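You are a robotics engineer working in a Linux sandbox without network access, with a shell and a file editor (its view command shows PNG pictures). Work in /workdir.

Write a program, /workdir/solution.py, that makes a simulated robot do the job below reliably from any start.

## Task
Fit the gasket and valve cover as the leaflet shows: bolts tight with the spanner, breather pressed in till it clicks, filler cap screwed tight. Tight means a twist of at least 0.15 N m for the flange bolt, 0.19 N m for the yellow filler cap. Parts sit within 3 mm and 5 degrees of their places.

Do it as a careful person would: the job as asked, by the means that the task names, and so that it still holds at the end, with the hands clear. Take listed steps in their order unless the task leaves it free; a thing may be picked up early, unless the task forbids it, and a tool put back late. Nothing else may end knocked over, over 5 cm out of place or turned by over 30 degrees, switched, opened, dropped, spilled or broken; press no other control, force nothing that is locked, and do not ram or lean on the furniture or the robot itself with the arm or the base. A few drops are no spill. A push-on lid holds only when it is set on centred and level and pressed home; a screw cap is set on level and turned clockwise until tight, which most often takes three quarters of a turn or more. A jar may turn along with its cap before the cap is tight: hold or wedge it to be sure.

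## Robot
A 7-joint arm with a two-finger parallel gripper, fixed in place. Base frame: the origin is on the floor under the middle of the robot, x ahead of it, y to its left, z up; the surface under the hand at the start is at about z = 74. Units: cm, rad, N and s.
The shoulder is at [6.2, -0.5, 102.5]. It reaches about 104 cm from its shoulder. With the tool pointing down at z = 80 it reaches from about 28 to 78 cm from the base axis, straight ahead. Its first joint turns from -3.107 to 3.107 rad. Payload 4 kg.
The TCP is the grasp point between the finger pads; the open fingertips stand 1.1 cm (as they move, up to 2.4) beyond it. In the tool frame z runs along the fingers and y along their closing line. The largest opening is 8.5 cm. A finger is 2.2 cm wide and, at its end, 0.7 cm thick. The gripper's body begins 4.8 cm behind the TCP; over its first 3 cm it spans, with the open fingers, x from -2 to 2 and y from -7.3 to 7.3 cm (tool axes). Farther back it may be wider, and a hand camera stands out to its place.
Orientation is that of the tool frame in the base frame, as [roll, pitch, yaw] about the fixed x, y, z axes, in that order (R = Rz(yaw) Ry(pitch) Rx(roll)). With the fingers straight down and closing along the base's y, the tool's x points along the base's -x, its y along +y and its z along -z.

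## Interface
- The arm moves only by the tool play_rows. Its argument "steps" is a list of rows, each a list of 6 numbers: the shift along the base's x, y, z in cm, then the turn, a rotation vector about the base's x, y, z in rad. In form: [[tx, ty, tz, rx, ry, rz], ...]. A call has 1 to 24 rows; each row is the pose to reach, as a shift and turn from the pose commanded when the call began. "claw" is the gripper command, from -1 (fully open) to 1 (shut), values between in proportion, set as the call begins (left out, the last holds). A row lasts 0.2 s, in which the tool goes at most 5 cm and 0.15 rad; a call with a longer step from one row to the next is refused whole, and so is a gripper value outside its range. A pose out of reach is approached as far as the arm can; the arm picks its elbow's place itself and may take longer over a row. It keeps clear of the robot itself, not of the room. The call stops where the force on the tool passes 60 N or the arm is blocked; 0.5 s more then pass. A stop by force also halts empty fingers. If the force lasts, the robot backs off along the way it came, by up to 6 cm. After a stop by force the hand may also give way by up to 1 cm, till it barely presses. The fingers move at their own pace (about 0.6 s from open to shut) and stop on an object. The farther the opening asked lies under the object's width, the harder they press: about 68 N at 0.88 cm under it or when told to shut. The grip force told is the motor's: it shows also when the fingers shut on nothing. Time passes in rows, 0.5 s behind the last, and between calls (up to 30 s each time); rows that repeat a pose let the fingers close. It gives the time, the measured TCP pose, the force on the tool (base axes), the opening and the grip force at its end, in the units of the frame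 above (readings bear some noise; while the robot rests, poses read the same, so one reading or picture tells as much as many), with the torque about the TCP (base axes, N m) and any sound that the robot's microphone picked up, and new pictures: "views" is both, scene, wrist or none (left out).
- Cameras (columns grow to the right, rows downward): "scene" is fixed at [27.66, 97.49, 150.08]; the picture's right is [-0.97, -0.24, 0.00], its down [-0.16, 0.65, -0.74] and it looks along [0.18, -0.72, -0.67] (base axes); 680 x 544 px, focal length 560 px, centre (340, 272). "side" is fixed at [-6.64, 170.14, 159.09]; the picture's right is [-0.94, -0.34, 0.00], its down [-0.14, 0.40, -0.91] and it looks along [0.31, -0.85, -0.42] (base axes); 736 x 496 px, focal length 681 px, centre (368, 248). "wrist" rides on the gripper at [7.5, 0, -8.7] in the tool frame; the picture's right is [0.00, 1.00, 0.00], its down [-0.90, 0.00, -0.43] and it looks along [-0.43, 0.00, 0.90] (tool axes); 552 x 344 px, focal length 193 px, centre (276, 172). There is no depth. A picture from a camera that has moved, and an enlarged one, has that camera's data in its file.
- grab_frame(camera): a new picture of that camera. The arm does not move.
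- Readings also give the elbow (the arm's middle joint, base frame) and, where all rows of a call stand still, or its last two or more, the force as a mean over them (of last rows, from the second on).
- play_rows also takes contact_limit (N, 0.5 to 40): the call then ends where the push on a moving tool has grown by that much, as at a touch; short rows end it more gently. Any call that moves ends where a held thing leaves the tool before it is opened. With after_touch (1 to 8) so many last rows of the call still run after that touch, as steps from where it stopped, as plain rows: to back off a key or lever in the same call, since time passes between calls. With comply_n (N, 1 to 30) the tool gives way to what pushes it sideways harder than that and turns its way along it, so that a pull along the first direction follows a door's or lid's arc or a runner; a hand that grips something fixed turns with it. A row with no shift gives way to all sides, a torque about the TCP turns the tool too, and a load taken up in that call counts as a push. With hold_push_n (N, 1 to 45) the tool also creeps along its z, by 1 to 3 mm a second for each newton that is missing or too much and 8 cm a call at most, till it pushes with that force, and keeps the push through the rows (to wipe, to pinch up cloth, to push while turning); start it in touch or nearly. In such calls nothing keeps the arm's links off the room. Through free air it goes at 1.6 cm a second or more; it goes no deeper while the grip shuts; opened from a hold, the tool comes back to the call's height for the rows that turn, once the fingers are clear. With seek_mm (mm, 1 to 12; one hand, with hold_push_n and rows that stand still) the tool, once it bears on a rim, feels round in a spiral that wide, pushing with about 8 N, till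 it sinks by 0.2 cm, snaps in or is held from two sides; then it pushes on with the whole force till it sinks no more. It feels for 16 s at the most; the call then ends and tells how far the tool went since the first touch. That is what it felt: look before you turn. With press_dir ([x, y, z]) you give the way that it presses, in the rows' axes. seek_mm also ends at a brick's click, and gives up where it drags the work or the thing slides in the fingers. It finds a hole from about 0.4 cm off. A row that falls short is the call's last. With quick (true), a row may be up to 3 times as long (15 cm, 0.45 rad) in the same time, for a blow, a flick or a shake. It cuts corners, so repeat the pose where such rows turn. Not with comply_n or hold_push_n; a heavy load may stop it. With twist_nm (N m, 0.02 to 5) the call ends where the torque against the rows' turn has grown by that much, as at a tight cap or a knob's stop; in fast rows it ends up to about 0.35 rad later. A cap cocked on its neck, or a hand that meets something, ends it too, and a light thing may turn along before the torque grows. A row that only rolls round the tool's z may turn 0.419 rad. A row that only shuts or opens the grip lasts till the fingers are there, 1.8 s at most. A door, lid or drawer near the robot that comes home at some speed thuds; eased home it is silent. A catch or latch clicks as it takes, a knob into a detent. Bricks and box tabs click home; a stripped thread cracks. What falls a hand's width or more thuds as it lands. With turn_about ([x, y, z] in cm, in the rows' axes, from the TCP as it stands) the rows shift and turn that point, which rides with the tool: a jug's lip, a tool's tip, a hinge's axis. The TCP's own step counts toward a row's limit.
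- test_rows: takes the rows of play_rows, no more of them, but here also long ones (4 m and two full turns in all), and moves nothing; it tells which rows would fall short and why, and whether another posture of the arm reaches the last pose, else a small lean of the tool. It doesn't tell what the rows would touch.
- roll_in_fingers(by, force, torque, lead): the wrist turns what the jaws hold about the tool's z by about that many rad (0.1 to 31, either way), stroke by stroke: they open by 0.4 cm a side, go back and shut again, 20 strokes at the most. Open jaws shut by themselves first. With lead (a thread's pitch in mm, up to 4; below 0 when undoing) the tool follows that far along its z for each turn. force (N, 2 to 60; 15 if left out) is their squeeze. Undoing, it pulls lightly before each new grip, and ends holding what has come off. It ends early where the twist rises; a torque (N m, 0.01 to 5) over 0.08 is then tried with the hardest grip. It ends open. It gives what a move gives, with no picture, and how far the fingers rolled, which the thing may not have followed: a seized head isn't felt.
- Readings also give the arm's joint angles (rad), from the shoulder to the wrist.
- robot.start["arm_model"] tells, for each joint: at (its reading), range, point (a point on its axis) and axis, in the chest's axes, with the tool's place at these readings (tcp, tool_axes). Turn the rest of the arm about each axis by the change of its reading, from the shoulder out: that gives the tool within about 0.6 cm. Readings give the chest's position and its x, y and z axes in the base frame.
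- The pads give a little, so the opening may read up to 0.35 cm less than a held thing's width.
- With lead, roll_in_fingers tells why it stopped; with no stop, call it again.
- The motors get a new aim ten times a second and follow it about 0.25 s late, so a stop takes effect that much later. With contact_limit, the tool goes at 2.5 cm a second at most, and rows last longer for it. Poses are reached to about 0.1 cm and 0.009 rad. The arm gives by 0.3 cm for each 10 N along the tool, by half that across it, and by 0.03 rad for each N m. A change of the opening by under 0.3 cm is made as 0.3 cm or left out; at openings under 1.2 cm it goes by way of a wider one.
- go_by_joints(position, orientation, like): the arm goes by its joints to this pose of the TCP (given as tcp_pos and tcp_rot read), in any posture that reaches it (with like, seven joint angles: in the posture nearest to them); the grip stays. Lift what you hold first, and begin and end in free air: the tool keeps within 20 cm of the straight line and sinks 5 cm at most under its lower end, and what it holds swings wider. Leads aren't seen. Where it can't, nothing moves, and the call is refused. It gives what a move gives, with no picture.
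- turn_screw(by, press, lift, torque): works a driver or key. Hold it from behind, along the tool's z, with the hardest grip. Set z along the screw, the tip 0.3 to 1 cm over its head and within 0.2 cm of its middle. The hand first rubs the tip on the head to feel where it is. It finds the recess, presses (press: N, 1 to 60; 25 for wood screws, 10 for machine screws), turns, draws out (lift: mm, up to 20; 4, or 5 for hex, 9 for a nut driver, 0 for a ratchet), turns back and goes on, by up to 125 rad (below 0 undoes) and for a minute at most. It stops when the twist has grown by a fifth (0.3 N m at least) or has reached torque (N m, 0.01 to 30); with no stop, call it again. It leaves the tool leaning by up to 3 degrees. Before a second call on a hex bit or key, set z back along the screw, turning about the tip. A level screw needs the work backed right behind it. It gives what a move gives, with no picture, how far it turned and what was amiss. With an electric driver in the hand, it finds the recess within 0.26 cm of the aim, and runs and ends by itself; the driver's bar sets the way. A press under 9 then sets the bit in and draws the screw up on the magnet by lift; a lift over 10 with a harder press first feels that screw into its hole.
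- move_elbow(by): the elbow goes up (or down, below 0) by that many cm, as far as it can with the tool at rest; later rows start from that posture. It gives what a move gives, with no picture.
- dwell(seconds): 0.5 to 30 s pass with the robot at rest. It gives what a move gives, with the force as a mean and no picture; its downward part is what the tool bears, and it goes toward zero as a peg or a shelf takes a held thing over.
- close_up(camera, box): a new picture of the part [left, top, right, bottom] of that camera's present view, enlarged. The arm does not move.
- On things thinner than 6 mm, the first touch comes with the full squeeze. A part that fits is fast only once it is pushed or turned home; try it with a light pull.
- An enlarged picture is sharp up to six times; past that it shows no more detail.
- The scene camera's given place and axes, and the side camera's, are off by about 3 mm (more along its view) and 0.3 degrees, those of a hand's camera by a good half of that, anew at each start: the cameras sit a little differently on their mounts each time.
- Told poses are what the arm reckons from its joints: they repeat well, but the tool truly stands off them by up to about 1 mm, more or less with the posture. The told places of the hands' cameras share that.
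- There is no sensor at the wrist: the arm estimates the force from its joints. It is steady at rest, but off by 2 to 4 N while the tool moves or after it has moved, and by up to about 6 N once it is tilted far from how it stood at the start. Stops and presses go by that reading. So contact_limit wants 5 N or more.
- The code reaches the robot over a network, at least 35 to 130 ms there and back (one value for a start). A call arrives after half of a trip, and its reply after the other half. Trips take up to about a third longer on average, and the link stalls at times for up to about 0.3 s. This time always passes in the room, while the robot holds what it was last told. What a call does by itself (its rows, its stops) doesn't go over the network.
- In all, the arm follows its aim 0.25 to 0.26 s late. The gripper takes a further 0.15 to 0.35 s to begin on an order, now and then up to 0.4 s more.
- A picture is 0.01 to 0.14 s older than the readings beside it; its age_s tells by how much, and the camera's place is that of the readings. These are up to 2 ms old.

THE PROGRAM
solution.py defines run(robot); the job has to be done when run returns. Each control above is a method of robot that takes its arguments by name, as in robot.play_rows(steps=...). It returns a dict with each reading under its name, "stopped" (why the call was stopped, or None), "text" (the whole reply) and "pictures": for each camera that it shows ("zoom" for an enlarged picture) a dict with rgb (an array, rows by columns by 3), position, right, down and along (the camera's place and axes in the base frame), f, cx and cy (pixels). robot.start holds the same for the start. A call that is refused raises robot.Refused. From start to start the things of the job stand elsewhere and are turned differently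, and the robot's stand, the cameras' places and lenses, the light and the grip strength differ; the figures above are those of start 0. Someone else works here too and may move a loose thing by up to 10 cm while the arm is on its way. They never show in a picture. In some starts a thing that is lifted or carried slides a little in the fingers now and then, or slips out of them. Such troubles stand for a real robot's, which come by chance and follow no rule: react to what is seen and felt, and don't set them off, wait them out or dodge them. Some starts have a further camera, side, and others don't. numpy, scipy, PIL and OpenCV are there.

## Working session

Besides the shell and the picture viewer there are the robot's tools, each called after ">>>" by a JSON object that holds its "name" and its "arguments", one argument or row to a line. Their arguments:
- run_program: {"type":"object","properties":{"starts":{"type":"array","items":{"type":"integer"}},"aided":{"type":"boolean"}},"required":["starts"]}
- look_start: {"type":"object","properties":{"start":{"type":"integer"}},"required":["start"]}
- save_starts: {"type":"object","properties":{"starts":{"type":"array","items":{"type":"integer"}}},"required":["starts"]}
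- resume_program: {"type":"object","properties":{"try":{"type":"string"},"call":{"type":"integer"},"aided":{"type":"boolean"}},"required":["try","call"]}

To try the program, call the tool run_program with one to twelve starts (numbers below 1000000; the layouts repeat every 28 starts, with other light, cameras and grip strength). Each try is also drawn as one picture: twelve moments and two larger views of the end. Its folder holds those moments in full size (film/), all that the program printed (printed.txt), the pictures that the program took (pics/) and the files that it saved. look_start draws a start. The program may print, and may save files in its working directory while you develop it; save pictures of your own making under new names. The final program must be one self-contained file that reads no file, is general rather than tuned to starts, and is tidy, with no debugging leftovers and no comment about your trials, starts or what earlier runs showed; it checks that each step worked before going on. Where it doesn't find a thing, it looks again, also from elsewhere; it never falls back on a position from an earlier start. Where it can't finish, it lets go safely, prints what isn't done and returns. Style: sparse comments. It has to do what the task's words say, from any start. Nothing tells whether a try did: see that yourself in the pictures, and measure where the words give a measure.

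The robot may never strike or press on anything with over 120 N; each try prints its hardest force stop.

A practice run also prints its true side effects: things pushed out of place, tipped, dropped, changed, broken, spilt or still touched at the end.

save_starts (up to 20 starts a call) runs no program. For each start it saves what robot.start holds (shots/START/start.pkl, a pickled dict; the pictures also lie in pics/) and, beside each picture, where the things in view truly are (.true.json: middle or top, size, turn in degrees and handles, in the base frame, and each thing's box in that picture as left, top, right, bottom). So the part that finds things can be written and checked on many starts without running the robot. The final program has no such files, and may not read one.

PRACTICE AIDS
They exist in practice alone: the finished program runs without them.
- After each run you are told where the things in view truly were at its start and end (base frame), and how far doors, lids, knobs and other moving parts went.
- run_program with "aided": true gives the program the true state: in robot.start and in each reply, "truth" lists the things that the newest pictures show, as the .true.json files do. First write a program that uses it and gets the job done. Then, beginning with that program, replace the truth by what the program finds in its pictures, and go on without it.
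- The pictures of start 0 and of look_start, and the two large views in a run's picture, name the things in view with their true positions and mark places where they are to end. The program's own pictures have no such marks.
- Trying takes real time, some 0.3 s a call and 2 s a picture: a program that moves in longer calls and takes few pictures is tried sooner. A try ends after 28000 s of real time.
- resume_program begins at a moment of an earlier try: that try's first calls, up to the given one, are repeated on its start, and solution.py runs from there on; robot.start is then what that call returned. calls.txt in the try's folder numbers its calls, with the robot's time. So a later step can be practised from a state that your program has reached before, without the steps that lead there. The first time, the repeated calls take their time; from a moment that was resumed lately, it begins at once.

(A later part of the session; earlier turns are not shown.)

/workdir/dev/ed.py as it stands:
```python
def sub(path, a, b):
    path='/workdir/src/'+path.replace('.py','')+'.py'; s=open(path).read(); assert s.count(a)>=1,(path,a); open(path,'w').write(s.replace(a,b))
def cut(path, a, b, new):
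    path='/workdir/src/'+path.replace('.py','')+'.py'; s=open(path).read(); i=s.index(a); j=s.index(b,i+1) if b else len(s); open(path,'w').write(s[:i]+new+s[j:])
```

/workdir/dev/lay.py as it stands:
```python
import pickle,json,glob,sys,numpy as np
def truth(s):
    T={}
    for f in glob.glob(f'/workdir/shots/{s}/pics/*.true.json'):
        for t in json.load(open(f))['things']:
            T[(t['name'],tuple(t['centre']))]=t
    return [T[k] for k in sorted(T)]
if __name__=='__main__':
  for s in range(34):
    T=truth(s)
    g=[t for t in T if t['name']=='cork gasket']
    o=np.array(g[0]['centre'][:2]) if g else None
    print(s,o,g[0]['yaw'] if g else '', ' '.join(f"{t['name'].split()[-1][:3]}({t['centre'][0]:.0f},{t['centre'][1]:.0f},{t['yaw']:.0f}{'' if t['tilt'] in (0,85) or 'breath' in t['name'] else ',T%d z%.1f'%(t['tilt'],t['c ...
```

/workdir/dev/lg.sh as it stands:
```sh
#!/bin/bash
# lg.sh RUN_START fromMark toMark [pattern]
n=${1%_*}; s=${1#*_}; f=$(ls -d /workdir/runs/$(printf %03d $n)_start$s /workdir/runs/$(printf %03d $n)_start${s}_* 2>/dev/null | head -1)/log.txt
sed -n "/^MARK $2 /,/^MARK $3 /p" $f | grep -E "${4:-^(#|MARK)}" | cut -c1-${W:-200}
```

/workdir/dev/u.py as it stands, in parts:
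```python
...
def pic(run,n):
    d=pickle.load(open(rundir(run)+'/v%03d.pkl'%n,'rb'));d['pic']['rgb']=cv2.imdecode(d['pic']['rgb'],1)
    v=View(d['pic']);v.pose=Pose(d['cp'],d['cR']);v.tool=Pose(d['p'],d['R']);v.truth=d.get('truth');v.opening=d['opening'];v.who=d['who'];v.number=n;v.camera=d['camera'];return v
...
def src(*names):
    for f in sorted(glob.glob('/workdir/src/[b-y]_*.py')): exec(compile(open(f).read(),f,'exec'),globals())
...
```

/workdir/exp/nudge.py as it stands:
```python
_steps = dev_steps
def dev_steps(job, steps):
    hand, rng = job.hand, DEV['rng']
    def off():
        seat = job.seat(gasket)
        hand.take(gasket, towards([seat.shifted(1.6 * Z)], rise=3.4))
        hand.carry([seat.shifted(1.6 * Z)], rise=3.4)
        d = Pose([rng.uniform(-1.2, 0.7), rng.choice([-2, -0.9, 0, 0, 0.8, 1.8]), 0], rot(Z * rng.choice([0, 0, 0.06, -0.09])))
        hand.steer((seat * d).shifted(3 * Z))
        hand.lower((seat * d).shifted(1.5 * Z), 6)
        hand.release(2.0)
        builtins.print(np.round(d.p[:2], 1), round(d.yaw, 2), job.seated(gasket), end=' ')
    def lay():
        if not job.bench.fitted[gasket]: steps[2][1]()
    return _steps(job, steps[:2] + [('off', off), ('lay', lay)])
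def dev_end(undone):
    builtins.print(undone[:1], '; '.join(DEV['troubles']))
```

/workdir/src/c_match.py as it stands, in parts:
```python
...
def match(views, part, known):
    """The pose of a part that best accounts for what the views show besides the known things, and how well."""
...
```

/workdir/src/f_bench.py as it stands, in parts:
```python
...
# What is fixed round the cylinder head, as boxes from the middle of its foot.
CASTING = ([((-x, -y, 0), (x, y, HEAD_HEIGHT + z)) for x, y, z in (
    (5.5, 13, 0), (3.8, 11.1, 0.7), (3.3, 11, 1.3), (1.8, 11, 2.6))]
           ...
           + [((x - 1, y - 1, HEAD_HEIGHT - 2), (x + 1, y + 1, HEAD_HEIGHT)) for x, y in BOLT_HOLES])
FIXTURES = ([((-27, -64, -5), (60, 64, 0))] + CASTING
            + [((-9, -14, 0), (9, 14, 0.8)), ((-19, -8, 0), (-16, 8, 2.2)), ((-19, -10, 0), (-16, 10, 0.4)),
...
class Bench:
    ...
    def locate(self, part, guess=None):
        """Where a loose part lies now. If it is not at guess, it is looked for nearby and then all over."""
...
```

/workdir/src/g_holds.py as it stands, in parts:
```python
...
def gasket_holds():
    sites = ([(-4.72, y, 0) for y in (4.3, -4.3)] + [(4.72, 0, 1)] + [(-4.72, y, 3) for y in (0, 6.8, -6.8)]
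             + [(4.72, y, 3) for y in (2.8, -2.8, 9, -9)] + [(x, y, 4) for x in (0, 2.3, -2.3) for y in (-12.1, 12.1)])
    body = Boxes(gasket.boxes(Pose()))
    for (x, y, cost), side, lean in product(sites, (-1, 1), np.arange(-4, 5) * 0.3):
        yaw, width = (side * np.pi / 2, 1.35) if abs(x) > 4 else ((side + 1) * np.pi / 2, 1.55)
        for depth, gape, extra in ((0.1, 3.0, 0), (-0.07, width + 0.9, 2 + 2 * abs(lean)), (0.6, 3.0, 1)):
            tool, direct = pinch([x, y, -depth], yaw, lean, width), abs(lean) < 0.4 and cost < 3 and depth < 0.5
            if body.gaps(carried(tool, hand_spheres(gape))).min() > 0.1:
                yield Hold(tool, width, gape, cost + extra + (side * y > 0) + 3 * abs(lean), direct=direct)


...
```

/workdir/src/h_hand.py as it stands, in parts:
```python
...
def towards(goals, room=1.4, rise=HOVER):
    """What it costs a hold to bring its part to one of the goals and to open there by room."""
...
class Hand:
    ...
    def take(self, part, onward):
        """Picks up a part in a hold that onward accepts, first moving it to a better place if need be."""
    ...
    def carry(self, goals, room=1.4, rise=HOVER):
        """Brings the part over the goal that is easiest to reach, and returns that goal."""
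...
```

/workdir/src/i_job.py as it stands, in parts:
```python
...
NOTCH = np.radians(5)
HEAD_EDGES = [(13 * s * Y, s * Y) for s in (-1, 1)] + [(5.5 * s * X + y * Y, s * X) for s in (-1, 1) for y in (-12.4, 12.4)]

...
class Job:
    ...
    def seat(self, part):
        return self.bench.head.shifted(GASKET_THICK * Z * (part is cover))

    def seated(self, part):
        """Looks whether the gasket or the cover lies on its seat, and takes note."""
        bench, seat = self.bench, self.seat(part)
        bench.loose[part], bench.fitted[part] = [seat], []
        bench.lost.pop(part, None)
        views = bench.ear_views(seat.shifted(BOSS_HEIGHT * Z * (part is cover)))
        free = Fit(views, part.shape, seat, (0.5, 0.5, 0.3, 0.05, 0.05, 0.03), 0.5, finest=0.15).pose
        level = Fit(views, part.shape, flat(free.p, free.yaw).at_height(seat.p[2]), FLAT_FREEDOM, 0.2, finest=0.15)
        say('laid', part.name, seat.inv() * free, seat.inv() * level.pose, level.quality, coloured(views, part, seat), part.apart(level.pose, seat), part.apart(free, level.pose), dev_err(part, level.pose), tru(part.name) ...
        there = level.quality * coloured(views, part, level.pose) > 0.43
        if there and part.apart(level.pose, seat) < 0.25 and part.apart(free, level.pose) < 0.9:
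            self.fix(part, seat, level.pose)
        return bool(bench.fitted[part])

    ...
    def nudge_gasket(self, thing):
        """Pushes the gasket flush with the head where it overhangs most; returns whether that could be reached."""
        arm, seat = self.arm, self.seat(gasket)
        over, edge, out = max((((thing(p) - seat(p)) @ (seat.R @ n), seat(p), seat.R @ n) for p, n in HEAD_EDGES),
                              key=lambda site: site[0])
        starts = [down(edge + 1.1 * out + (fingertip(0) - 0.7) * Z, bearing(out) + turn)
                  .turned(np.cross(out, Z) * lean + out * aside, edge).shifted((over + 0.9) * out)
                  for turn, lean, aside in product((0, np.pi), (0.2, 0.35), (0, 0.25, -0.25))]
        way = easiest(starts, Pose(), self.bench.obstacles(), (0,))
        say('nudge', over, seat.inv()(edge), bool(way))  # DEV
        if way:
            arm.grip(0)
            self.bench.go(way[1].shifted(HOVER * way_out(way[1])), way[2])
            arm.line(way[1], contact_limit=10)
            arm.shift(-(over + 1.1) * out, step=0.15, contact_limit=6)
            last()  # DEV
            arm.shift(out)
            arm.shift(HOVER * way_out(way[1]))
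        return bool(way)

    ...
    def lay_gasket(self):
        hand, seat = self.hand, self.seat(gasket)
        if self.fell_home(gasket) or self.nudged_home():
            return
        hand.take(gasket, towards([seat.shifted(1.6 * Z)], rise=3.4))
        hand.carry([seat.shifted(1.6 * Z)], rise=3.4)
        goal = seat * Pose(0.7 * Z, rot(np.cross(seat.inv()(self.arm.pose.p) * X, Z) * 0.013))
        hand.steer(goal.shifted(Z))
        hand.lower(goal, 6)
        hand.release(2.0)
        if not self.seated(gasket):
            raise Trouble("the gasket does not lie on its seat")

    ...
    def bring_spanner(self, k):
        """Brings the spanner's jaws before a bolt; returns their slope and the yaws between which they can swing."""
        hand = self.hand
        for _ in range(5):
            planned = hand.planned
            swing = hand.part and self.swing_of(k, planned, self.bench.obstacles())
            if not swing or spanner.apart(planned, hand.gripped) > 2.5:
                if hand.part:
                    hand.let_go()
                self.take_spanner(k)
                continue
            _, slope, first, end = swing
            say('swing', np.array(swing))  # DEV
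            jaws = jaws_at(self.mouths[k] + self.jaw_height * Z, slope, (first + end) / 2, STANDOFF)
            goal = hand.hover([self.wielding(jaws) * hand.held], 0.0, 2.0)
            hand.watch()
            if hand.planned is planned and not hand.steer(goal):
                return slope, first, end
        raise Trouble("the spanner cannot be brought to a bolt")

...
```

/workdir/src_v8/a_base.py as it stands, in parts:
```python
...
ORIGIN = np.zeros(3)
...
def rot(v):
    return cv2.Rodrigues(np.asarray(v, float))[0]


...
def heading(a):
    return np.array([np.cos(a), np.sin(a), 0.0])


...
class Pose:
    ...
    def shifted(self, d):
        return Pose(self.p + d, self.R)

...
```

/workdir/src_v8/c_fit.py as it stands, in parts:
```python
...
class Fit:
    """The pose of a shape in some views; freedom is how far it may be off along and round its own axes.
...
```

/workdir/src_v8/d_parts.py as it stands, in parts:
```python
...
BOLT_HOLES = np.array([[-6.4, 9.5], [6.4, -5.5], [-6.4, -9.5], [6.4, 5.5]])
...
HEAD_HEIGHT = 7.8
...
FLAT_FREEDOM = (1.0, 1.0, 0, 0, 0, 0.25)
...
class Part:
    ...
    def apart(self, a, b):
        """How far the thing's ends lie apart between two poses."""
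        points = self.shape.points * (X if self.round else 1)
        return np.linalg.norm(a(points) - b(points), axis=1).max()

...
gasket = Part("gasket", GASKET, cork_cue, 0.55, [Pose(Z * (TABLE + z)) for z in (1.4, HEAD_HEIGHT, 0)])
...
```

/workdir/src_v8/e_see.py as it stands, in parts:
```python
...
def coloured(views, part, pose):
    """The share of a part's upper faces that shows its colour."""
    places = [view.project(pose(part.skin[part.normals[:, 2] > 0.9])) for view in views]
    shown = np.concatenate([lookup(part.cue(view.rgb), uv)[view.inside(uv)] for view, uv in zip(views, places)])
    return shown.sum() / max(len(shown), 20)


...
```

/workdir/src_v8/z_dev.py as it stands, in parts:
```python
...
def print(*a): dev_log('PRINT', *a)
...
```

>>> {"name": "run_program", "arguments": {
  "starts": [84,85,86,87,89,90,92,94,41,27],
  "aided": true
}}

```text
start 84: the program ran to its end; ended at 233 s after 107 calls; force stops 0; side effects: none; picture: runs/037_start84/film.png
truly, at the start (base frame, cm): cork gasket middle [61.0, -15.5, 75.5], turned -90.0 degrees; small valve cover middle [69.2, 46.9, 76.7], turned -96.0 degrees; flange bolt middle [38.5, 38.8, 74.5], turned 159.0 degrees; flange bolt middle [53.8, 51.8, 74.5], turned -82.0 degrees; flange bolt middle [37.3, 21.7, 74.5], turned -129.0 degrees; flange bolt middle [52.2, 36.6, 74.5], turned 111.0 degrees; breather valve middle [43.6, 3.3, 75.0], turned -87.0 degrees; yellow filler cap middle [51.6, 61.7, 75.7], turned 63.0 degrees; combination spanner middle [44.5, -12.0, 75.8], turned -90.0 degrees
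truly, at the end (base frame, cm): cork gasket middle [62.1, 14.9, 82.0], turned -90.0 degrees; small valve cover middle [69.2, 46.9, 76.7], turned -96.0 degrees; flange bolt middle [38.5, 38.8, 74.5], turned 159.0 degrees; flange bolt middle [53.8, 51.8, 74.5], turned -82.0 degrees; flange bolt middle [37.3, 21.7, 74.5], turned -129.0 degrees; flange bolt middle [52.2, 36.6, 74.5], turned 111.0 degrees; breather valve middle [43.6, 3.3, 75.0], turned -87.0 degrees; yellow filler cap middle [51.6, 61.7, 75.7], turned 63.0 degrees; combination spanner middle [44.5, -12.0, 75.8], turned -90.0 degrees
[-0.6 -2. ] -0.09 False []

start 85: the program ran to its end; ended at 236 s after 106 calls; force stops 0; side effects: none; picture: runs/037_start85/film.png
truly, at the start (base frame, cm): cork gasket middle [61.0, -10.5, 75.5], turned -90.0 degrees; small valve cover middle [58.2, 62.7, 76.7], turned 112.0 degrees; flange bolt middle [40.2, 59.4, 74.5], turned -169.0 degrees; flange bolt middle [48.3, 22.1, 74.5], turned -128.0 degrees; flange bolt middle [39.6, 4.6, 74.5], turned -102.0 degrees; flange bolt middle [51.8, 29.9, 74.9], turned -179.0 degrees; breather valve middle [45.5, 35.6, 74.9], turned -65.0 degrees; yellow filler cap middle [56.5, 41.7, 75.7], turned -95.0 degrees
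truly, at the end (base frame, cm): cork gasket middle [62.0, 20.0, 82.0], turned -90.0 degrees; small valve cover middle [58.2, 62.7, 76.7], turned 112.0 degrees; flange bolt middle [40.2, 59.4, 74.5], turned -169.0 degrees; flange bolt middle [48.3, 22.1, 74.5], turned -128.0 degrees; flange bolt middle [39.6, 4.6, 74.5], turned -102.0 degrees; flange bolt middle [51.8, 29.9, 74.9], turned -179.0 degrees; breather valve middle [45.5, 35.6, 74.9], turned -65.0 degrees; yellow filler cap middle [56.5, 41.7, 75.7], turned -95.0 degrees; combination spanner middle [44.5, -7.0, 75.8], turned -90.0 degrees
[ 0.4 -2. ] 0.0 False []

start 86: the program ran to its end; ended at 284 s after 129 calls; force stops 0; side effects: none; picture: runs/037_start86/film.png
truly, at the start (base frame, cm): cork gasket middle [66.0, -25.5, 75.5], turned -90.0 degrees; small valve cover middle [71.0, 34.9, 76.7], turned 72.0 degrees; flange bolt middle [47.6, 30.6, 74.5], turned 86.0 degrees; flange bolt middle [43.7, -7.1, 74.5], turned -90.0 degrees; flange bolt middle [54.9, 0.4, 74.5], turned -138.0 degrees; flange bolt middle [53.1, 18.1, 74.5], turned -165.0 degrees; breather valve middle [44.5, 22.6, 74.9], turned -76.0 degrees; yellow filler cap middle [49.7, 50.1, 75.7], turned 68.0 degrees
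truly, at the end (base frame, cm): cork gasket middle [67.0, 4.9, 82.0], turned -90.0 degrees; small valve cover middle [71.0, 34.9, 76.7], turned 72.0 degrees; flange bolt middle [47.6, 30.6, 74.5], turned 86.0 degrees; flange bolt middle [43.7, -7.1, 74.5], turned -90.0 degrees; flange bolt middle [54.9, 0.4, 74.5], turned -138.0 degrees; flange bolt middle [53.1, 18.1, 74.5], turned -165.0 degrees; breather valve middle [44.5, 22.6, 74.9], turned -76.0 degrees; yellow filler cap middle [49.7, 50.1, 75.7], turned 68.0 degrees; combination spanner middle [49.5, -22.0, 75.8], turned -90.0 degrees
[0.5 1.8] 0.0 False [] 3 the gasket was not gripped; 3 the gasket slipped out of the fingers

start 87: the program ran to its end; ended at 357 s after 156 calls; force stops 0; side effects: none; picture: runs/037_start87/film.png
truly, at the start (base frame, cm): cork gasket middle [66.0, -5.5, 75.5], turned -90.0 degrees; small valve cover middle [68.7, 53.0, 76.7], turned 71.0 degrees; flange bolt middle [51.3, 12.5, 74.5], turned -114.0 degrees; flange bolt middle [53.7, 58.8, 74.5], turned -152.0 degrees; flange bolt middle [55.9, 26.4, 74.5], turned -175.0 degrees; flange bolt middle [52.7, 37.8, 74.5], turned 167.0 degrees; breather valve middle [54.1, 47.1, 74.9], turned -180.0 degrees; yellow filler cap middle [43.8, 39.5, 75.7], turned -80.0 degrees
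truly, at the end (base frame, cm): cork gasket middle [66.5, 25.0, 83.3], turned -94.0 degrees; small valve cover middle [68.7, 53.0, 76.7], turned 71.0 degrees; flange bolt middle [51.3, 12.5, 74.5], turned -114.0 degrees; flange bolt middle [53.7, 58.8, 74.5], turned -152.0 degrees; flange bolt middle [55.9, 26.4, 74.5], turned -175.0 degrees; flange bolt middle [52.7, 37.8, 74.5], turned 167.0 degrees; breather valve middle [54.1, 47.1, 74.9], turned -180.0 degrees; yellow filler cap middle [43.8, 39.5, 75.7], turned -80.0 degrees; combination spanner middle [49.5, -2.0, 75.8], turned -90.0 degrees
[-0.6  0. ] -0.09 False ['lay'] 3 the gasket was not gripped; 3 the gasket was not gripped; 3 the gasket was not gripped; 3 the gasket cannot be reached; 3 the gasket cannot be reached; 3 the gasket cannot be reached; 3 the gasket cannot be reached; 3 the gasket cannot be reached

start 89: the program ran to its end; ended at 223 s after 90 calls; force stops 0; side effects: none; picture: runs/037_start89/film.png
truly, at the start (base frame, cm): cork gasket middle [66.0, -10.5, 75.5], turned -90.0 degrees; small valve cover middle [68.0, 52.3, 76.7], turned -104.0 degrees; flange bolt middle [42.3, 19.9, 74.3], turned -175.0 degrees; flange bolt middle [44.5, 38.3, 74.5], turned 157.0 degrees; flange bolt middle [43.6, 8.6, 74.5], turned 43.0 degrees; flange bolt middle [46.0, 30.4, 74.5], turned 178.0 degrees; breather valve middle [46.8, 35.8, 74.9], turned -130.0 degrees; yellow filler cap middle [46.9, 56.8, 75.7], turned -176.0 degrees
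truly, at the end (base frame, cm): cork gasket middle [67.0, 20.0, 82.0], turned -90.0 degrees; small valve cover middle [68.0, 52.3, 76.7], turned -104.0 degrees; flange bolt middle [42.3, 19.9, 74.3], turned -175.0 degrees; flange bolt middle [44.5, 38.3, 74.5], turned 157.0 degrees; flange bolt middle [43.6, 8.6, 74.5], turned 43.0 degrees; flange bolt middle [46.0, 30.4, 74.5], turned 178.0 degrees; breather valve middle [46.8, 35.8, 74.9], turned -130.0 degrees; yellow filler cap middle [46.9, 56.8, 75.7], turned -176.0 degrees; combination spanner middle [49.5, -7.0, 75.8], turned -90.0 degrees; leaflet middle [89.0, 13.8, 87.3], turned -102.0 degrees
[-0.8  0. ] 0.06 False []

start 90: the program ran to its end; ended at 342 s after 141 calls; force stops 0; side effects: none; picture: runs/037_start90/film.png
truly, at the start (base frame, cm): cork gasket middle [51.0, -0.5, 75.5], turned -90.0 degrees; small valve cover middle [52.8, 66.0, 76.7], turned 89.0 degrees; flange bolt middle [58.5, 45.3, 74.9], turned 62.0 degrees; flange bolt middle [44.9, 47.8, 74.5], turned 93.0 degrees; flange bolt middle [50.4, 14.7, 74.5], turned -68.0 degrees; flange bolt middle [29.4, 18.1, 74.5], turned -96.0 degrees; breather valve middle [30.7, 62.8, 74.9], turned 104.0 degrees; yellow filler cap middle [39.7, 31.7, 75.7], turned 64.0 degrees; combination spanner middle [34.5, 3.0, 75.8], turned -90.0 degrees
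truly, at the end (base frame, cm): cork gasket middle [52.0, 30.0, 82.0], turned -90.0 degrees; small valve cover middle [52.8, 66.0, 76.7], turned 89.0 degrees; flange bolt middle [58.5, 45.3, 74.9], turned 62.0 degrees; flange bolt middle [44.9, 47.8, 74.5], turned 93.0 degrees; flange bolt middle [29.4, 18.1, 74.5], turned -96.0 degrees; breather valve middle [30.7, 62.8, 74.9], turned 104.0 degrees; yellow filler cap middle [39.7, 31.7, 75.7], turned 64.0 degrees; combination spanner middle [34.5, 3.0, 75.8], turned -90.0 degrees
[-0.9  0.8] 0.0 False [] 2 the gasket slipped out of the fingers

start 92: the program ran to its end; ended at 325 s after 137 calls; force stops 0; side effects: none; picture: runs/037_start92/film.png
truly, at the start (base frame, cm): cork gasket middle [61.0, -20.5, 75.5], turned -90.0 degrees; small valve cover middle [66.9, 46.0, 76.7], turned -103.0 degrees; flange bolt middle [45.0, -3.9, 74.5], turned -117.0 degrees; flange bolt middle [58.7, -5.6, 74.5], turned 132.0 degrees; flange bolt middle [51.5, -1.0, 74.5], turned 143.0 degrees; flange bolt middle [48.7, 6.8, 74.5], turned 111.0 degrees; breather valve middle [47.3, 16.7, 74.9], turned 90.0 degrees; yellow filler cap middle [48.3, 23.9, 75.7], turned -4.0 degrees
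truly, at the end (base frame, cm): cork gasket middle [61.9, 10.0, 82.0], turned -90.0 degrees; small valve cover middle [66.9, 46.0, 76.7], turned -103.0 degrees; flange bolt middle [45.0, -3.9, 74.5], turned -117.0 degrees; flange bolt middle [58.7, -5.6, 74.5], turned 132.0 degrees; flange bolt middle [51.5, -1.0, 74.5], turned 143.0 degrees; flange bolt middle [48.7, 6.8, 74.5], turned 111.0 degrees; breather valve middle [47.3, 16.7, 74.9], turned 90.0 degrees; yellow filler cap middle [48.3, 23.9, 75.7], turned -4.0 degrees; combination spanner middle [44.5, -17.0, 75.8], turned -90.0 degrees
[-0.2  0.8] -0.09 False []

start 94: the program ran to its end; ended at 222 s after 95 calls; force stops 0; side effects: none; picture: runs/037_start94/film.png
truly, at the start (base frame, cm): cork gasket middle [66.0, -15.5, 75.5], turned -90.0 degrees; small valve cover middle [69.7, 50.2, 76.7], turned 105.0 degrees; flange bolt middle [69.4, 32.4, 74.5], turned 151.0 degrees; flange bolt middle [54.1, 18.4, 74.5], turned 93.0 degrees; flange bolt middle [54.4, 5.0, 74.5], turned -172.0 degrees; flange bolt middle [54.3, 32.4, 74.5], turned 78.0 degrees; breather valve middle [55.1, 24.9, 74.9], turned 123.0 degrees; yellow filler cap middle [52.3, 49.0, 75.7], turned 26.0 degrees
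truly, at the end (base frame, cm): cork gasket middle [66.9, 14.3, 82.3], turned -90.0 degrees; small valve cover middle [69.7, 50.2, 76.7], turned 105.0 degrees; flange bolt middle [69.4, 32.4, 74.5], turned 151.0 degrees; flange bolt middle [54.1, 18.4, 74.5], turned 93.0 degrees; flange bolt middle [54.4, 5.0, 74.5], turned -172.0 degrees; flange bolt middle [54.3, 32.4, 74.5], turned 78.0 degrees; breather valve middle [55.1, 24.9, 74.9], turned 123.0 degrees; yellow filler cap middle [52.3, 49.0, 75.7], turned 26.0 degrees; combination spanner middle [49.5, -12.0, 75.8], turned -90.0 degrees
[ 0.1 -0.9] 0.06 False []

start 41: the program ran to its end; ended at 339 s after 155 calls; force stops 0; side effects: none; picture: runs/037_start41/film.png
truly, at the start (base frame, cm): cork gasket middle [56.0, -15.5, 75.5], turned -90.0 degrees; small valve cover middle [58.8, 44.1, 76.7], turned 89.0 degrees; flange bolt middle [47.6, 32.4, 74.5], turned 76.0 degrees; flange bolt middle [41.4, 34.1, 74.7], turned -53.0 degrees; flange bolt middle [45.9, 48.0, 74.5], turned -176.0 degrees; flange bolt middle [43.0, 3.7, 74.5], turned 177.0 degrees; breather valve middle [33.9, 16.1, 74.9], turned 1.0 degrees; yellow filler cap middle [36.6, 42.3, 75.7], turned 74.0 degrees
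truly, at the end (base frame, cm): cork gasket middle [57.0, 14.9, 82.0], turned -90.0 degrees; small valve cover middle [58.8, 44.1, 76.7], turned 89.0 degrees; flange bolt middle [47.6, 32.4, 74.5], turned 76.0 degrees; flange bolt middle [41.4, 34.1, 74.7], turned -53.0 degrees; flange bolt middle [45.9, 48.0, 74.5], turned -176.0 degrees; flange bolt middle [43.0, 3.7, 74.5], turned 177.0 degrees; breather valve middle [33.9, 16.1, 74.9], turned 1.0 degrees; yellow filler cap middle [36.6, 42.3, 75.7], turned 74.0 degrees; combination spanner middle [39.5, -12.0, 75.8], turned -90.0 degrees
[-0.3 -0.9] -0.09 False [] 3 the gasket was not gripped; 3 the gasket slipped out of the fingers

start 27: the program ran to its end; ended at 422 s after 198 calls; force stops 0; side effects: none; picture: runs/037_start27/film.png
truly, at the start (base frame, cm): cork gasket middle [56.0, -20.5, 75.5], turned -90.0 degrees; small valve cover middle [60.6, 41.5, 76.7], turned -94.0 degrees; flange bolt middle [42.4, -3.5, 74.5], turned -20.0 degrees; flange bolt middle [51.8, -5.7, 74.5], turned -85.0 degrees; flange bolt middle [45.0, 12.6, 74.5], turned -169.0 degrees; flange bolt middle [44.9, -5.3, 74.5], turned -118.0 degrees; breather valve middle [40.8, 24.4, 74.9], turned -90.0 degrees; yellow filler cap middle [46.7, 36.3, 75.7], turned -13.0 degrees; combination spanner middle [39.5, -17.0, 75.8], turned -90.0 degrees; leaflet middle [82.6, 5.5, 87.3], turned -86.0 degrees
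truly, at the end (base frame, cm): cork gasket middle [57.0, 10.0, 82.0], turned -90.0 degrees; small valve cover middle [60.6, 41.5, 76.7], turned -94.0 degrees; flange bolt middle [42.4, -3.5, 74.5], turned -20.0 degrees; flange bolt middle [51.8, -5.7, 74.5], turned -85.0 degrees; flange bolt middle [45.0, 12.6, 74.5], turned -169.0 degrees; flange bolt middle [44.9, -5.3, 74.5], turned -118.0 degrees; breather valve middle [40.8, 24.4, 74.9], turned -90.0 degrees; yellow filler cap middle [46.7, 36.3, 75.7], turned -13.0 degrees; combination spanner middle [39.5, -17.0, 75.8], turned -90.0 degrees
[ 0.4 -2. ] 0.0 False [] 3 the gasket was not gripped; 3 the gasket was not gripped; 3 the gasket was not gripped; 3 the gasket was not gripped; 3 the gasket was not gripped
```

```bash
cd /workdir; for r in 37_94 37_87 37_27 37_86 37_41 37_92; do echo == $r; W=260 dev/lg.sh $r 0 900 '# nudge|laid gas|TROUBLE|# grasp|rake' | sed 's/\[(\(\[[^]]*\]\), \([-0-9.]*\).*/\1 \2/; s/# laid gasket//' | tail -n +2 | cut -c1-190; done
```

```text
== 37_94
 <[0.2, -0.0, -0.33] [0.1, 0.1, 0.0]> <[0.16, -0.17, 0.0] [0.0, 0.0, -0.2]> 0.52 0.62803334 0.27 0.43 gas(0,-6,6;0) [67.1, 14.2, 82.6] -87.0
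# nudge 0.86 [5.5, -12.4, 0.0] True
 <[0.05, -0.2, 0.01] [-0.4, -1.5, -0.2]> <[0.02, -0.17, 0.0] [0.0, 0.0, 0.0]> 0.66 0.7735927 0.18 0.27 gas(0,-5,3;2) [66.9, 14.3, 82.3] -90.0
== 37_87
 <[-0.04, 0.08, -0.37] [-0.1, 0.8, -0.1]> <[-0.03, -0.0, 0.0] [0.0, 0.0, -0.1]> 0.45 0.5599853 0.05 0.5 gas(-6,1,13;11) [66.4, 25.0, 83.3] -95.0
# grasp gasket 31 2.0 2.25 <[-4.72, -4.3, 2.46] [127.3, 127.3, 0.0]>
# TROUBLE lay the gasket was not gripped
# grasp gasket 57 3.0 2.25 <[-4.72, -4.3, 2.46] [127.3, -127.3, 0.0]>
# TROUBLE lay the gasket was not gripped
# grasp gasket 58 3.0 2.25 <[4.72, 0.0, 2.46] [127.3, -127.3, 0.0]>
# TROUBLE lay the gasket was not gripped
# TROUBLE lay the gasket cannot be reached
# TROUBLE lay the gasket cannot be reached
# TROUBLE lay the gasket cannot be reached
# TROUBLE lay the gasket cannot be reached
# TROUBLE lay the gasket cannot be reached
== 37_27
 <[-0.03, -0.13, -0.28] [1.6, 0.4, 0.6]> <[-0.09, -0.11, 0.0] [0.0, 0.0, 0.4]> 0.44 0.41023722 0.23 0.68 gas(6,-19,12;6) [57.5, 8.0, 83.2] -90.0
# grasp gasket 28 2.0 2.25 <[-4.72, 4.3, 2.46] [127.3, -127.3, 0.0]>
# TROUBLE lay the gasket was not gripped
# grasp gasket 58 3.0 2.25 <[4.72, 0.0, 2.46] [127.3, -127.3, 0.0]>
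# TROUBLE lay the gasket was not gripped
# grasp gasket 59 3.0 2.25 <[4.72, 0.0, 2.46] [127.3, 127.3, 0.0]>
# TROUBLE lay the gasket was not gripped
# rake gasket [-0.0, -5.0, 0.0] [0.0, 0.0, -1.0]
# grasp gasket 28 2.0 2.25 <[-4.72, 4.3, 2.46] [127.3, -127.3, 0.0]>
# TROUBLE lay the gasket was not gripped
# grasp gasket 56 3.0 2.25 <[-4.72, 4.3, 2.46] [127.3, 127.3, 0.0]>
# TROUBLE lay the gasket was not gripped
# grasp gasket 68 3.5 2.25 <[-4.72, 4.65, 2.57] [118.0, -118.0, 17.8]>
 <[0.01, 0.05, 0.24] [-0.7, -1.6, 0.1]> <[0.02, 0.05, 0.0] [0.0, 0.0, 0.0]> 0.92 0.83864605 0.06 0.54 gas(0,0,0;0) [57.0, 10.0, 82.0] -90.0
== 37_86
 <[0.04, 0.01, -0.31] [-0.2, 1.7, 0.1]> <[0.12, 0.07, 0.0] [0.0, 0.0, 0.1]> 0.48 0.38250303 0.16 0.57 gas(6,15,12;6) [67.7, 6.7, 83.2] -91.0
# grasp gasket 58 3.0 2.25 <[4.72, 0.0, 2.46] [127.3, -127.3, 0.0]>
# TROUBLE lay the gasket was not gripped
# grasp gasket 59 3.0 2.25 <[4.72, 0.0, 2.46] [127.3, 127.3, 0.0]>
# TROUBLE lay the gasket slipped out of the fingers
 <[0.05, -0.05, 0.0] [-0.7, 0.3, 0.0]> <[0.04, -0.1, 0.0] [0.0, 0.0, 0.0]> 0.96 0.861934 0.11 0.21 gas(-1,-1,0;0) [67.0, 4.9, 82.0] -90.0
== 37_41
 <[-0.02, 0.1, -0.14] [-0.5, -1.4, -0.4]> <[-0.05, 0.11, 0.0] [0.0, 0.0, -0.0]> 0.48 0.7213377 0.12 0.42 gas(-3,-8,13;11) [56.6, 14.3, 83.3] -95.0
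# grasp gasket 31 2.0 2.25 <[-4.72, -4.3, 2.46] [127.3, 127.3, 0.0]>
# TROUBLE lay the gasket was not gripped
# grasp gasket 58 3.0 2.25 <[4.72, 0.0, 2.46] [127.3, -127.3, 0.0]>
# TROUBLE lay the gasket slipped out of the fingers
 <[-0.09, 0.03, -0.26] [-0.0, -1.1, 0.2]> <[-0.09, -0.09, 0.0] [0.0, 0.0, 0.4]> 0.52 0.39444536 0.22 0.44 gas(-18,-7,11;11) [55.1, 14.2, 83.1] -91.0
# grasp gasket 1 0.0 3.0 <[-4.72, -4.3, 2.29] [127.3, 127.3, 0.0]>
 <[0.03, -0.03, 0.13] [-0.9, -0.4, 0.0]> <[-0.0, -0.09, 0.0] [0.0, 0.0, -0.1]> 0.98 0.88509655 0.1 0.39 gas(0,0,0;0) [57.0, 14.9, 82.0] -90.0
== 37_92
 <[0.03, 0.13, -0.11] [-2.2, -2.8, -0.8]> <[0.04, 0.16, 0.0] [0.0, 0.0, -0.8]> 0.5 0.66958547 0.32 0.85 gas(-2,7,13;4) [61.8, 10.8, 83.3] -95.0
# nudge 1.28 [-5.5, -12.4, 0.0] True
 <[0.04, 0.12, -0.11] [-2.3, -3.2, -0.6]> <[0.03, 0.15, 0.0] [0.0, 0.0, -0.5]> 0.49 0.6597091 0.24 0.94 gas(-2,7,13;6) [61.8, 10.8, 83.3] -95.0
# grasp gasket 1 0.0 3.0 <[-4.72, -4.3, 2.29] [127.3, 127.3, 0.0]>
 <[-0.04, -0.06, 0.06] [-0.3, -0.3, -0.1]> <[-0.03, -0.06, 0.0] [0.0, 0.0, -0.0]> 0.95 0.83460355 0.07 0.15 gas(-1,1,0;0) [61.9, 10.0, 82.0] -90.0
```

```bash
cd /workdir; cat > dev/t4.py <<'E'
import re,glob,numpy as np
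R={}
for f in sorted(glob.glob('/workdir/runs/0[3-9]*/log.txt')):
    for l in open(f):
        m=re.match(r'# laid (\w+) <.*> <.*> ([\d.]+) ([\d.]+) ([\d.]+) ([\d.]+) \w+\(([-\d]+),([-\d]+),([-\d]+);',l)
        if m:
            ok=max(abs(int(m.group(k))) for k in (6,7,8))<=2
            R.setdefault((m.group(1),ok),[]).append((round(float(m.group(2))*float(m.group(3)),2),float(m.group(2))))
for k,v in R.items(): print(k,len(v),sorted(v)[:6] if k[1] else sorted(v)[-6:])
Q={}
for f in sorted(glob.glob('/workdir/runs/0[23]*/log.txt')):
    for l in open(f):
        m=re.match(r'# laid (\w+) <.*> <.*> ([\d.]+)',l)
        if m: Q.setdefault(m.group(1),[]).append(float(m.group(2)))
for k,v in Q.items(): print(k,np.histogram(v,np.arange(0.3,1.05,.05))[0])
E
python3 dev/t4.py; grep -n "def coloured" -A12 src/e_see.py; grep -n "^class Fit" -A48 src/c_fit.py
```

```text
('cover', True) 11 [(0.72, 0.77), (0.73, 0.77), (0.74, 0.78), (0.75, 0.79), (0.75, 0.79), (0.76, 0.81)]
('gasket', False) 44 [(0.33, 0.5), (0.33, 0.52), (0.35, 0.48), (0.38, 0.56), (0.4, 0.56), (0.51, 0.66)]
('gasket', True) 23 [(0.69, 0.89), (0.7, 0.9), (0.76, 0.93), (0.76, 0.93), (0.76, 0.94), (0.77, 0.92)]
('cover', False) 6 [(0.04, 0.05), (0.05, 0.06), (0.05, 0.06), (0.05, 0.06), (0.06, 0.08), (0.55, 0.6)]
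gasket [ 0  0  6 18 12 10  6  2  0  0  0  2 37 24]
cover [ 1  3  3  2  6  3  2  1  2 23 35  8  0  0]
80:def coloured(views, part, pose):
81-    """The share of a part's upper faces that shows its colour."""
82-    places = [view.project(pose(part.skin[part.normals[:, 2] > 0.9])) for view in views]
83-    shown = np.concatenate([lookup(part.cue(view.rgb), uv)[view.inside(uv)] for view, uv in zip(views, places)])
84-    return shown.sum() / max(len(shown), 20)
85-
86-
87-def lettering(views, pose):
88-    """What speaks for or against the filler cap lying so, by the dark print where it would bear its word."""
89-    word = pose * Pose([0, 1.3, 2.1])
90-    facing, view = max(((unit(view.pose.p - word.p) @ word.R[:, 2], view) for view in views), key=lambda v: v[0])
91-    red = view.plan(word, (0.9, 0.4), 0.03)[0][..., 0]
92-    return (facing > 0.6) * (min(np.mean(red < 0.6 * np.percentile(red, 75)), 0.3) - 0.12)
132:class Fit:
133-    """The pose of a shape in some views; freedom is how far it may be off along and round its own axes.
134-
135-    quality is the share of the outline that lies on an edge.
136-    """
137-
138-    def __init__(self, views, shape, guess, freedom, reach=0.5, hiding=(), finest=0.05):
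139-        freedom = np.array(freedom, float)
140-        free = np.flatnonzero(freedom)
141-        layers = []
142-        for view in views:
143-            hidden = shadow(view, list(hiding) + finger_pieces(view.opening, view.tool), 4)
144-            if shape.cue is finger_cue:
145-                hidden[:] = False
146-            layers += [(view, cue(view.rgb).astype(np.float32), pieces, hidden)
147-                       for cue, pieces in ((shape.cue, shape.pieces), (shape.rim_cue, shape.rims)) if cue]
148-        x = np.zeros(6)
149-        for r in np.geomspace(reach, finest, 6):
150-            self.edges = [Edges(view, image, guess * nudge(x), pieces, r, hidden)
151-                          for view, image, pieces, hidden in layers]
152-            weight = np.concatenate([e.weight for e in self.edges])
153-            spread = np.concatenate([np.full(len(e.weight), max(0.3 * r * e.scale, 0.5)) for e in self.edges])
154-            for _ in range(4):
155-                miss = self.misses(guess * nudge(x)) / spread
156-                J = np.column_stack([(self.misses(guess * nudge(x + 1e-4 * np.eye(6)[k])) / spread - miss) / 1e-4
157-                                     for k in free])
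158-                w = 0.25 * weight / (1 + miss ** 2 / 2) ** 2
159-                stiff = freedom[free] ** -2.0
160-                x[free] -= np.linalg.solve(J.T @ (w[:, None] * J) + np.diag(stiff), J.T @ (w * miss) + stiff * x[free])
161-        self.pose = guess * nudge(x)
162-        on_edge = (np.abs(self.misses(self.pose)) < 2.5 * spread) & (weight > 0.2)
163-        self.quality = on_edge.sum() / max(len(on_edge), 20)
164-        dev_fit(self, views)  # DEV
165-
166-    def misses(self, pose):
167-        return np.concatenate([e.misses(pose) for e in self.edges])
168-
169-
170-def spot(view, shape, rest, cue, area, hiding=(), count=1):
171-    """Likely poses of a shape that lies as rest says, anywhere in area (frame, half sizes), best first."""
172-    frame, half = area
173-    pieces = shape.placed(rest)
174-    low, high = np.vstack(pieces).min(0), np.vstack(pieces).max(0)
175-    middle, size = (low + high) / 2, np.linalg.norm((high - low)[:2])
176-    step = 0.25 if size > 20 else 0.1
177-    frame = frame.at_height(middle[2] + 0.2 * (high[2] - low[2]))
178-    xs, ys = (np.arange(-round(h / step), round(h / step) + 1) * step for h in half)
179-    uv = view.project(frame(np.stack(np.meshgrid(xs, ys, [0]), -1)[:, :, 0]))
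180-    image = cue(view.rgb) * ~shadow(view, list(hiding) + finger_pieces(view.opening, view.tool), 2)
```

```bash
cd /workdir; cat > dev/t4.py <<'E'
exec(open('/workdir/dev/u.py').read());src()
import re
R={}
for f in sorted(glob.glob('/workdir/runs/03[%s]*/log.txt'%sys.argv[1])):
    run=f.split('/')[-2];pics=[]
    for l in open(f):
        if l.startswith('PIC'): pics=pics+[int(l.split()[1])] if 'seated' in l else []
        if l.startswith('# head'):
            m=re.match(r'# head <(\[.*?\]) (\[.*?\])>',l);H=Pose(eval(m.group(1)),rot(np.radians(eval(m.group(2)))))
        m=re.match(r'# laid (\w+) <.*> <.*> ([\d.]+) ([\d.]+) ([\d.]+) (?:[\d.]+ )?\w+\(([-\d]+),([-\d]+),([-\d]+);(\d+)',l)
        if m and float(m.group(2))>0.47:
            part=eval(m.group(1));seat=H.shifted(0.3*Z*(part is cover));views=[pic(run,n) for n in pics[-8:]]
            level=Fit(views, part.shape, seat, FLAT_FREEDOM, 0.3, finest=0.15)
            fr=[Fit(views, part.shape, seat*Pose(d), (0.5, 0.5, 0.3, 0.05, 0.05, 0.03), 0.5, finest=0.15) for d in [ORIGIN]+[0.7*heading(k*np.pi/2)+0.3*Z for k in range(4)]]
            b=max(fr,key=lambda f:f.quality)
            print(run[1:3],run[9:],part.name,m.groups()[4:],round(level.quality,2),np.round([f.quality for f in fr],2),round(part.apart(b.pose,level.pose),2),flush=True)
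E
(python3 dev/t4.py 56 > /tmp/a.txt &  python3 dev/t4.py 7 > /tmp/b.txt; wait); cat /tmp/a.txt /tmp/b.txt | tr -d "'" | awk '$3=="cover" || $8<0.85'; cat /tmp/a.txt /tmp/b.txt | awk '$3=="gasket" && $8>=0.85 {printf "%s ", $NF}'
```

```text
35 84 gasket (-9, -35, 12, 7) 0.53 [0.57 0.37 0.27 0.42 0.32] 0.74
35 84 gasket (3, -7, 6, 4) 0.5 [0.52 0.57 0.34 0.38 0.44] 0.67
35 85 gasket (7, 1, 12, 11) 0.51 [0.52 0.32 0.42 0.33 0.42] 0.31
35 85 gasket (11, 0, 6, 6) 0.52 [0.52 0.99 0.52 0.45 0.42] 2.07
35 88 cover (0, 1, 0, 0) 0.77 [0.81 0.81 0.81 0.81 0.81] 0.15
35 89 gasket (-52, -44, -2, 44) 0.63 [0.8  0.51 0.47 0.45 0.8 ] 0.62
35 90 gasket (-41, 19, 10, 23) 0.55 [0.7  0.34 0.4  0.37 0.56] 0.39
35 90 gasket (-46, 13, 8, 24) 0.56 [0.71 0.28 0.53 0.35 0.4 ] 0.52
35 90 gasket (-57, -20, 3, 25) 0.56 [0.69 0.33 0.38 0.4  0.41] 0.6
35 90 gasket (-26, -17, 15, 21) 0.53 [0.63 0.46 0.4  0.43 0.43] 0.57
35 91 gasket (19, -19, 15, 13) 0.57 [0.63 0.33 0.45 0.34 0.41] 0.39
35 92 gasket (-82, 3, -25, 44) 0.59 [0.7  0.34 0.6  0.4  0.68] 0.6
35 92 gasket (-111, 43, -20, 25) 0.68 [0.77 0.31 0.64 0.39 0.67] 0.53
35 94 gasket (-10, -24, 12, 8) 0.5 [0.51 0.32 0.46 0.33 0.36] 0.67
35 95 gasket (-22, -23, 15, 16) 0.52 [0.59 0.28 0.55 0.29 0.38] 0.49
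35 95 gasket (-16, -22, 13, 12) 0.5 [0.62 0.28 0.36 0.31 0.35] 0.67
35 95 cover (1, 0, 0, 0) 0.85 [0.87 0.87 0.87 0.87 0.87] 0.09
36 84 gasket (1, -20, 10, 5) 0.5 [0.51 0.44 0.43 0.37 0.47] 0.74
36 85 cover (0, 0, 0, 0) 0.79 [0.81 0.81 0.8  0.81 0.8 ] 0.06
36 86 cover (-1, -2, 4, 0) 0.36 [0.85 0.85 0.2  0.26 0.85] 0.47
36 86 cover (0, -1, 0, 0) 0.85 [0.86 0.86 0.86 0.86 0.86] 0.1
36 87 gasket (18, 11, 13, 9) 0.49 [0.62 0.29 0.42 0.47 0.48] 0.6
36 87 cover (0, 1, 0, 0) 0.81 [0.82 0.82 0.82 0.82 0.82] 0.05
36 89 cover (-1, -1, 0, 0) 0.82 [0.82 0.82 0.82 0.82 0.82] 0.11
36 90 gasket (2, -4, 6, 4) 0.51 [0.52 0.98 0.4  0.44 0.39] 1.58
36 90 cover (0, 0, 0, 0) 0.81 [0.83 0.83 0.83 0.82 0.82] 0.14
36 91 gasket (56, 23, -14, 50) 0.64 [0.76 0.44 0.44 0.41 0.6 ] 0.45
36 91 cover (0, 0, 0, 0) 0.79 [0.82 0.82 0.82 0.82 0.82] 0.14
36 92 gasket (-7, -6, 13, 12) 0.48 [0.5  0.42 0.47 0.3  0.41] 0.3
36 94 cover (0, 0, 0, 0) 0.78 [0.8  0.79 0.79 0.79 0.79] 0.05
36 95 gasket (-8, -17, 15, 6) 0.51 [0.52 0.3  0.35 0.3  0.35] 0.43
36 95 cover (0, 0, 0, 0) 0.84 [0.86 0.86 0.86 0.86 0.86] 0.06
37 41 gasket (-3, -8, 13, 11) 0.51 [0.49 0.45 0.34 0.38 0.34] 0.45
37 41 gasket (-18, -7, 11, 11) 0.53 [0.53 0.37 0.3  0.48 0.51] 0.44
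37 84 gasket (-6, -19, 16, 11) 0.5 [0.51 0.3  0.32 0.35 0.41] 0.76
37 86 gasket (6, 15, 12, 6) 0.44 [0.52 0.39 0.46 0.44 0.46] 0.59
37 90 gasket (2, 8, 8, 4) 0.56 [0.56 0.58 0.99 0.26 0.41] 1.88
37 92 gasket (-2, 7, 13, 4) 0.47 [0.51 0.41 0.41 0.37 0.36] 0.9
37 92 gasket (-2, 7, 13, 6) 0.48 [0.52 0.4  0.39 0.33 0.36] 0.94
37 94 gasket (0, -6, 6, 0) 0.52 [0.5  0.54 0.37 0.36 0.62] 1.28
37 94 gasket (0, -5, 3, 2) 0.66 [0.68 0.47 0.55 0.33 0.98] 0.96
0.71 0.24 0.04 0.18 0.08 0.08 0.09 0.09 0.17 0.1 0.14 0.09 0.11 0.12 0.05 0.54 0.39 0.21 0.11 0.21 0.15 0.09 0.15 
```

```bash
cd /workdir; cat > dev/e1.py <<'E'
exec(open('dev/ed.py').read())
sub('i_job.py','''        free = Fit(views, part.shape, seat, (0.5, 0.5, 0.3, 0.05, 0.05, 0.03), 0.5, finest=0.15).pose
''','''        guesses = [seat] + [seat * Pose(0.7 * heading(k * np.pi / 2) + 0.3 * Z) for k in range(4)]
        best = max((Fit(views, part.shape, guess, (0.5, 0.5, 0.3, 0.05, 0.05, 0.03), 0.5, finest=0.15) for guess in guesses),
                   key=lambda fit: fit.quality - 0.05 * part.apart(fit.pose, seat))
        free = best.pose
''')
sub('i_job.py','there = level.quality * coloured(views, part, level.pose) > 0.43\n','there = level.quality * coloured(views, part, level.pose) > 0.48 and level.quality > best.quality - 0.15\n')
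sub('i_job.py','''        over, edge, out = max((((thing(p) - seat(p)) @ (seat.R @ n), seat(p), seat.R @ n) for p, n in HEAD_EDGES),
                              key=lambda site: site[0])
''','''        over, rim, out = max((((thing(p) - seat(p)) @ (seat.R @ n), thing(p), seat.R @ n) for p, n in HEAD_EDGES),
                             key=lambda site: site[0])
        edge = np.r_[(rim - over * out)[:2], seat.p[2]]
''')
sub('i_job.py','for y in (-12.4, 12.4)]','for y in (-12.1, 12.1)]')
sub('i_job.py','''        for _ in range(4):
            if any(gasket.apart(pose, seat) > 3 for pose in bench.loose[gasket]):
                break
            thing = bench.locate(gasket, *bench.loose[gasket])
            if gasket.apart(thing, seat) > 3 or''','''        for _ in range(5):
            if any(gasket.apart(pose, seat) > 4.5 for pose in bench.loose[gasket]):
                break
            thing = bench.locate(gasket, *bench.loose[gasket])
            if gasket.apart(thing, seat) > 4.5 or''')
sub('i_job.py','''        hand.take(gasket, towards([seat.shifted(1.6 * Z)], rise=3.4))
        hand.carry([seat.shifted(1.6 * Z)], rise=3.4)
''','''        hand.take(gasket, towards([seat.shifted(2.5 * Z)], rise=2.5))
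        hand.carry([seat.shifted(2.5 * Z)], rise=2.5)
''')
cut('f_bench.py','CASTING = ','FIXTURES = ','''CASTING = ([((-x, -y, 0), (x, y, HEAD_HEIGHT + z)) for x, y, z in ((5.5, 13, 0), (3.8, 11.1, 0.6), (2.8, 10.6, 2.3))]
           + [((x - 1, y - 1, HEAD_HEIGHT - 2), (x + 1, y + 1, HEAD_HEIGHT)) for x, y in BOLT_HOLES])
''')
E
python3 dev/e1.py; sed -n 5,12p src/f_bench.py; sed -i 's/1.6 \* Z)\], rise=3.4/2.5 * Z)], rise=2.5/' exp/nudge.py; ./build.sh exp/nudge.py;  dev/mk.sh 0 13 27 3 2>&1 | tail -5 | cut -c1-60
```

```text
# What is fixed round the cylinder head, as boxes from the middle of its foot.
CASTING = ([((-x, -y, 0), (x, y, HEAD_HEIGHT + z)) for x, y, z in ((5.5, 13, 0), (3.8, 11.1, 0.6), (2.8, 10.6, 2.3))]
           + [((x - 1, y - 1, HEAD_HEIGHT - 2), (x + 1, y + 1, HEAD_HEIGHT)) for x, y in BOLT_HOLES])
FIXTURES = ([((-27, -64, -5), (60, 64, 0))] + CASTING
            + [((-9, -14, 0), (9, 14, 0.8)), ((-19, -8, 0), (-16, 8, 2.2)), ((-19, -10, 0), (-16, 10, 0.4)),
               ((-19, 19.5, 0), (-16, 22.5, 2.2)), ((-19, 17.7, 0), (-16, 24.3, 0.4)),
               ((-19.3, -34, 0), (-15.7, -20, 0.4)), ((-2.2, -38.5, 0), (0.2, -22.5, 0.9))]
            + [((-19.3, y - 0.5, 0), (-15.7, y + 0.5, 1.6)) for y in (-31.5, -22.5)]
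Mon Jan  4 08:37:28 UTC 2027
0 ok calls 355 sim 573 cpu 16 
3 ok calls 502 sim 777 cpu 53 aside cover 24 True [ 1.61 28.
13 ok calls 368 sim 619 cpu 17 aside bolt 24 True [-13.42  -
27 ok calls 398 sim 688 cpu 20 aside bolt 24 True [-11.28 -1
```

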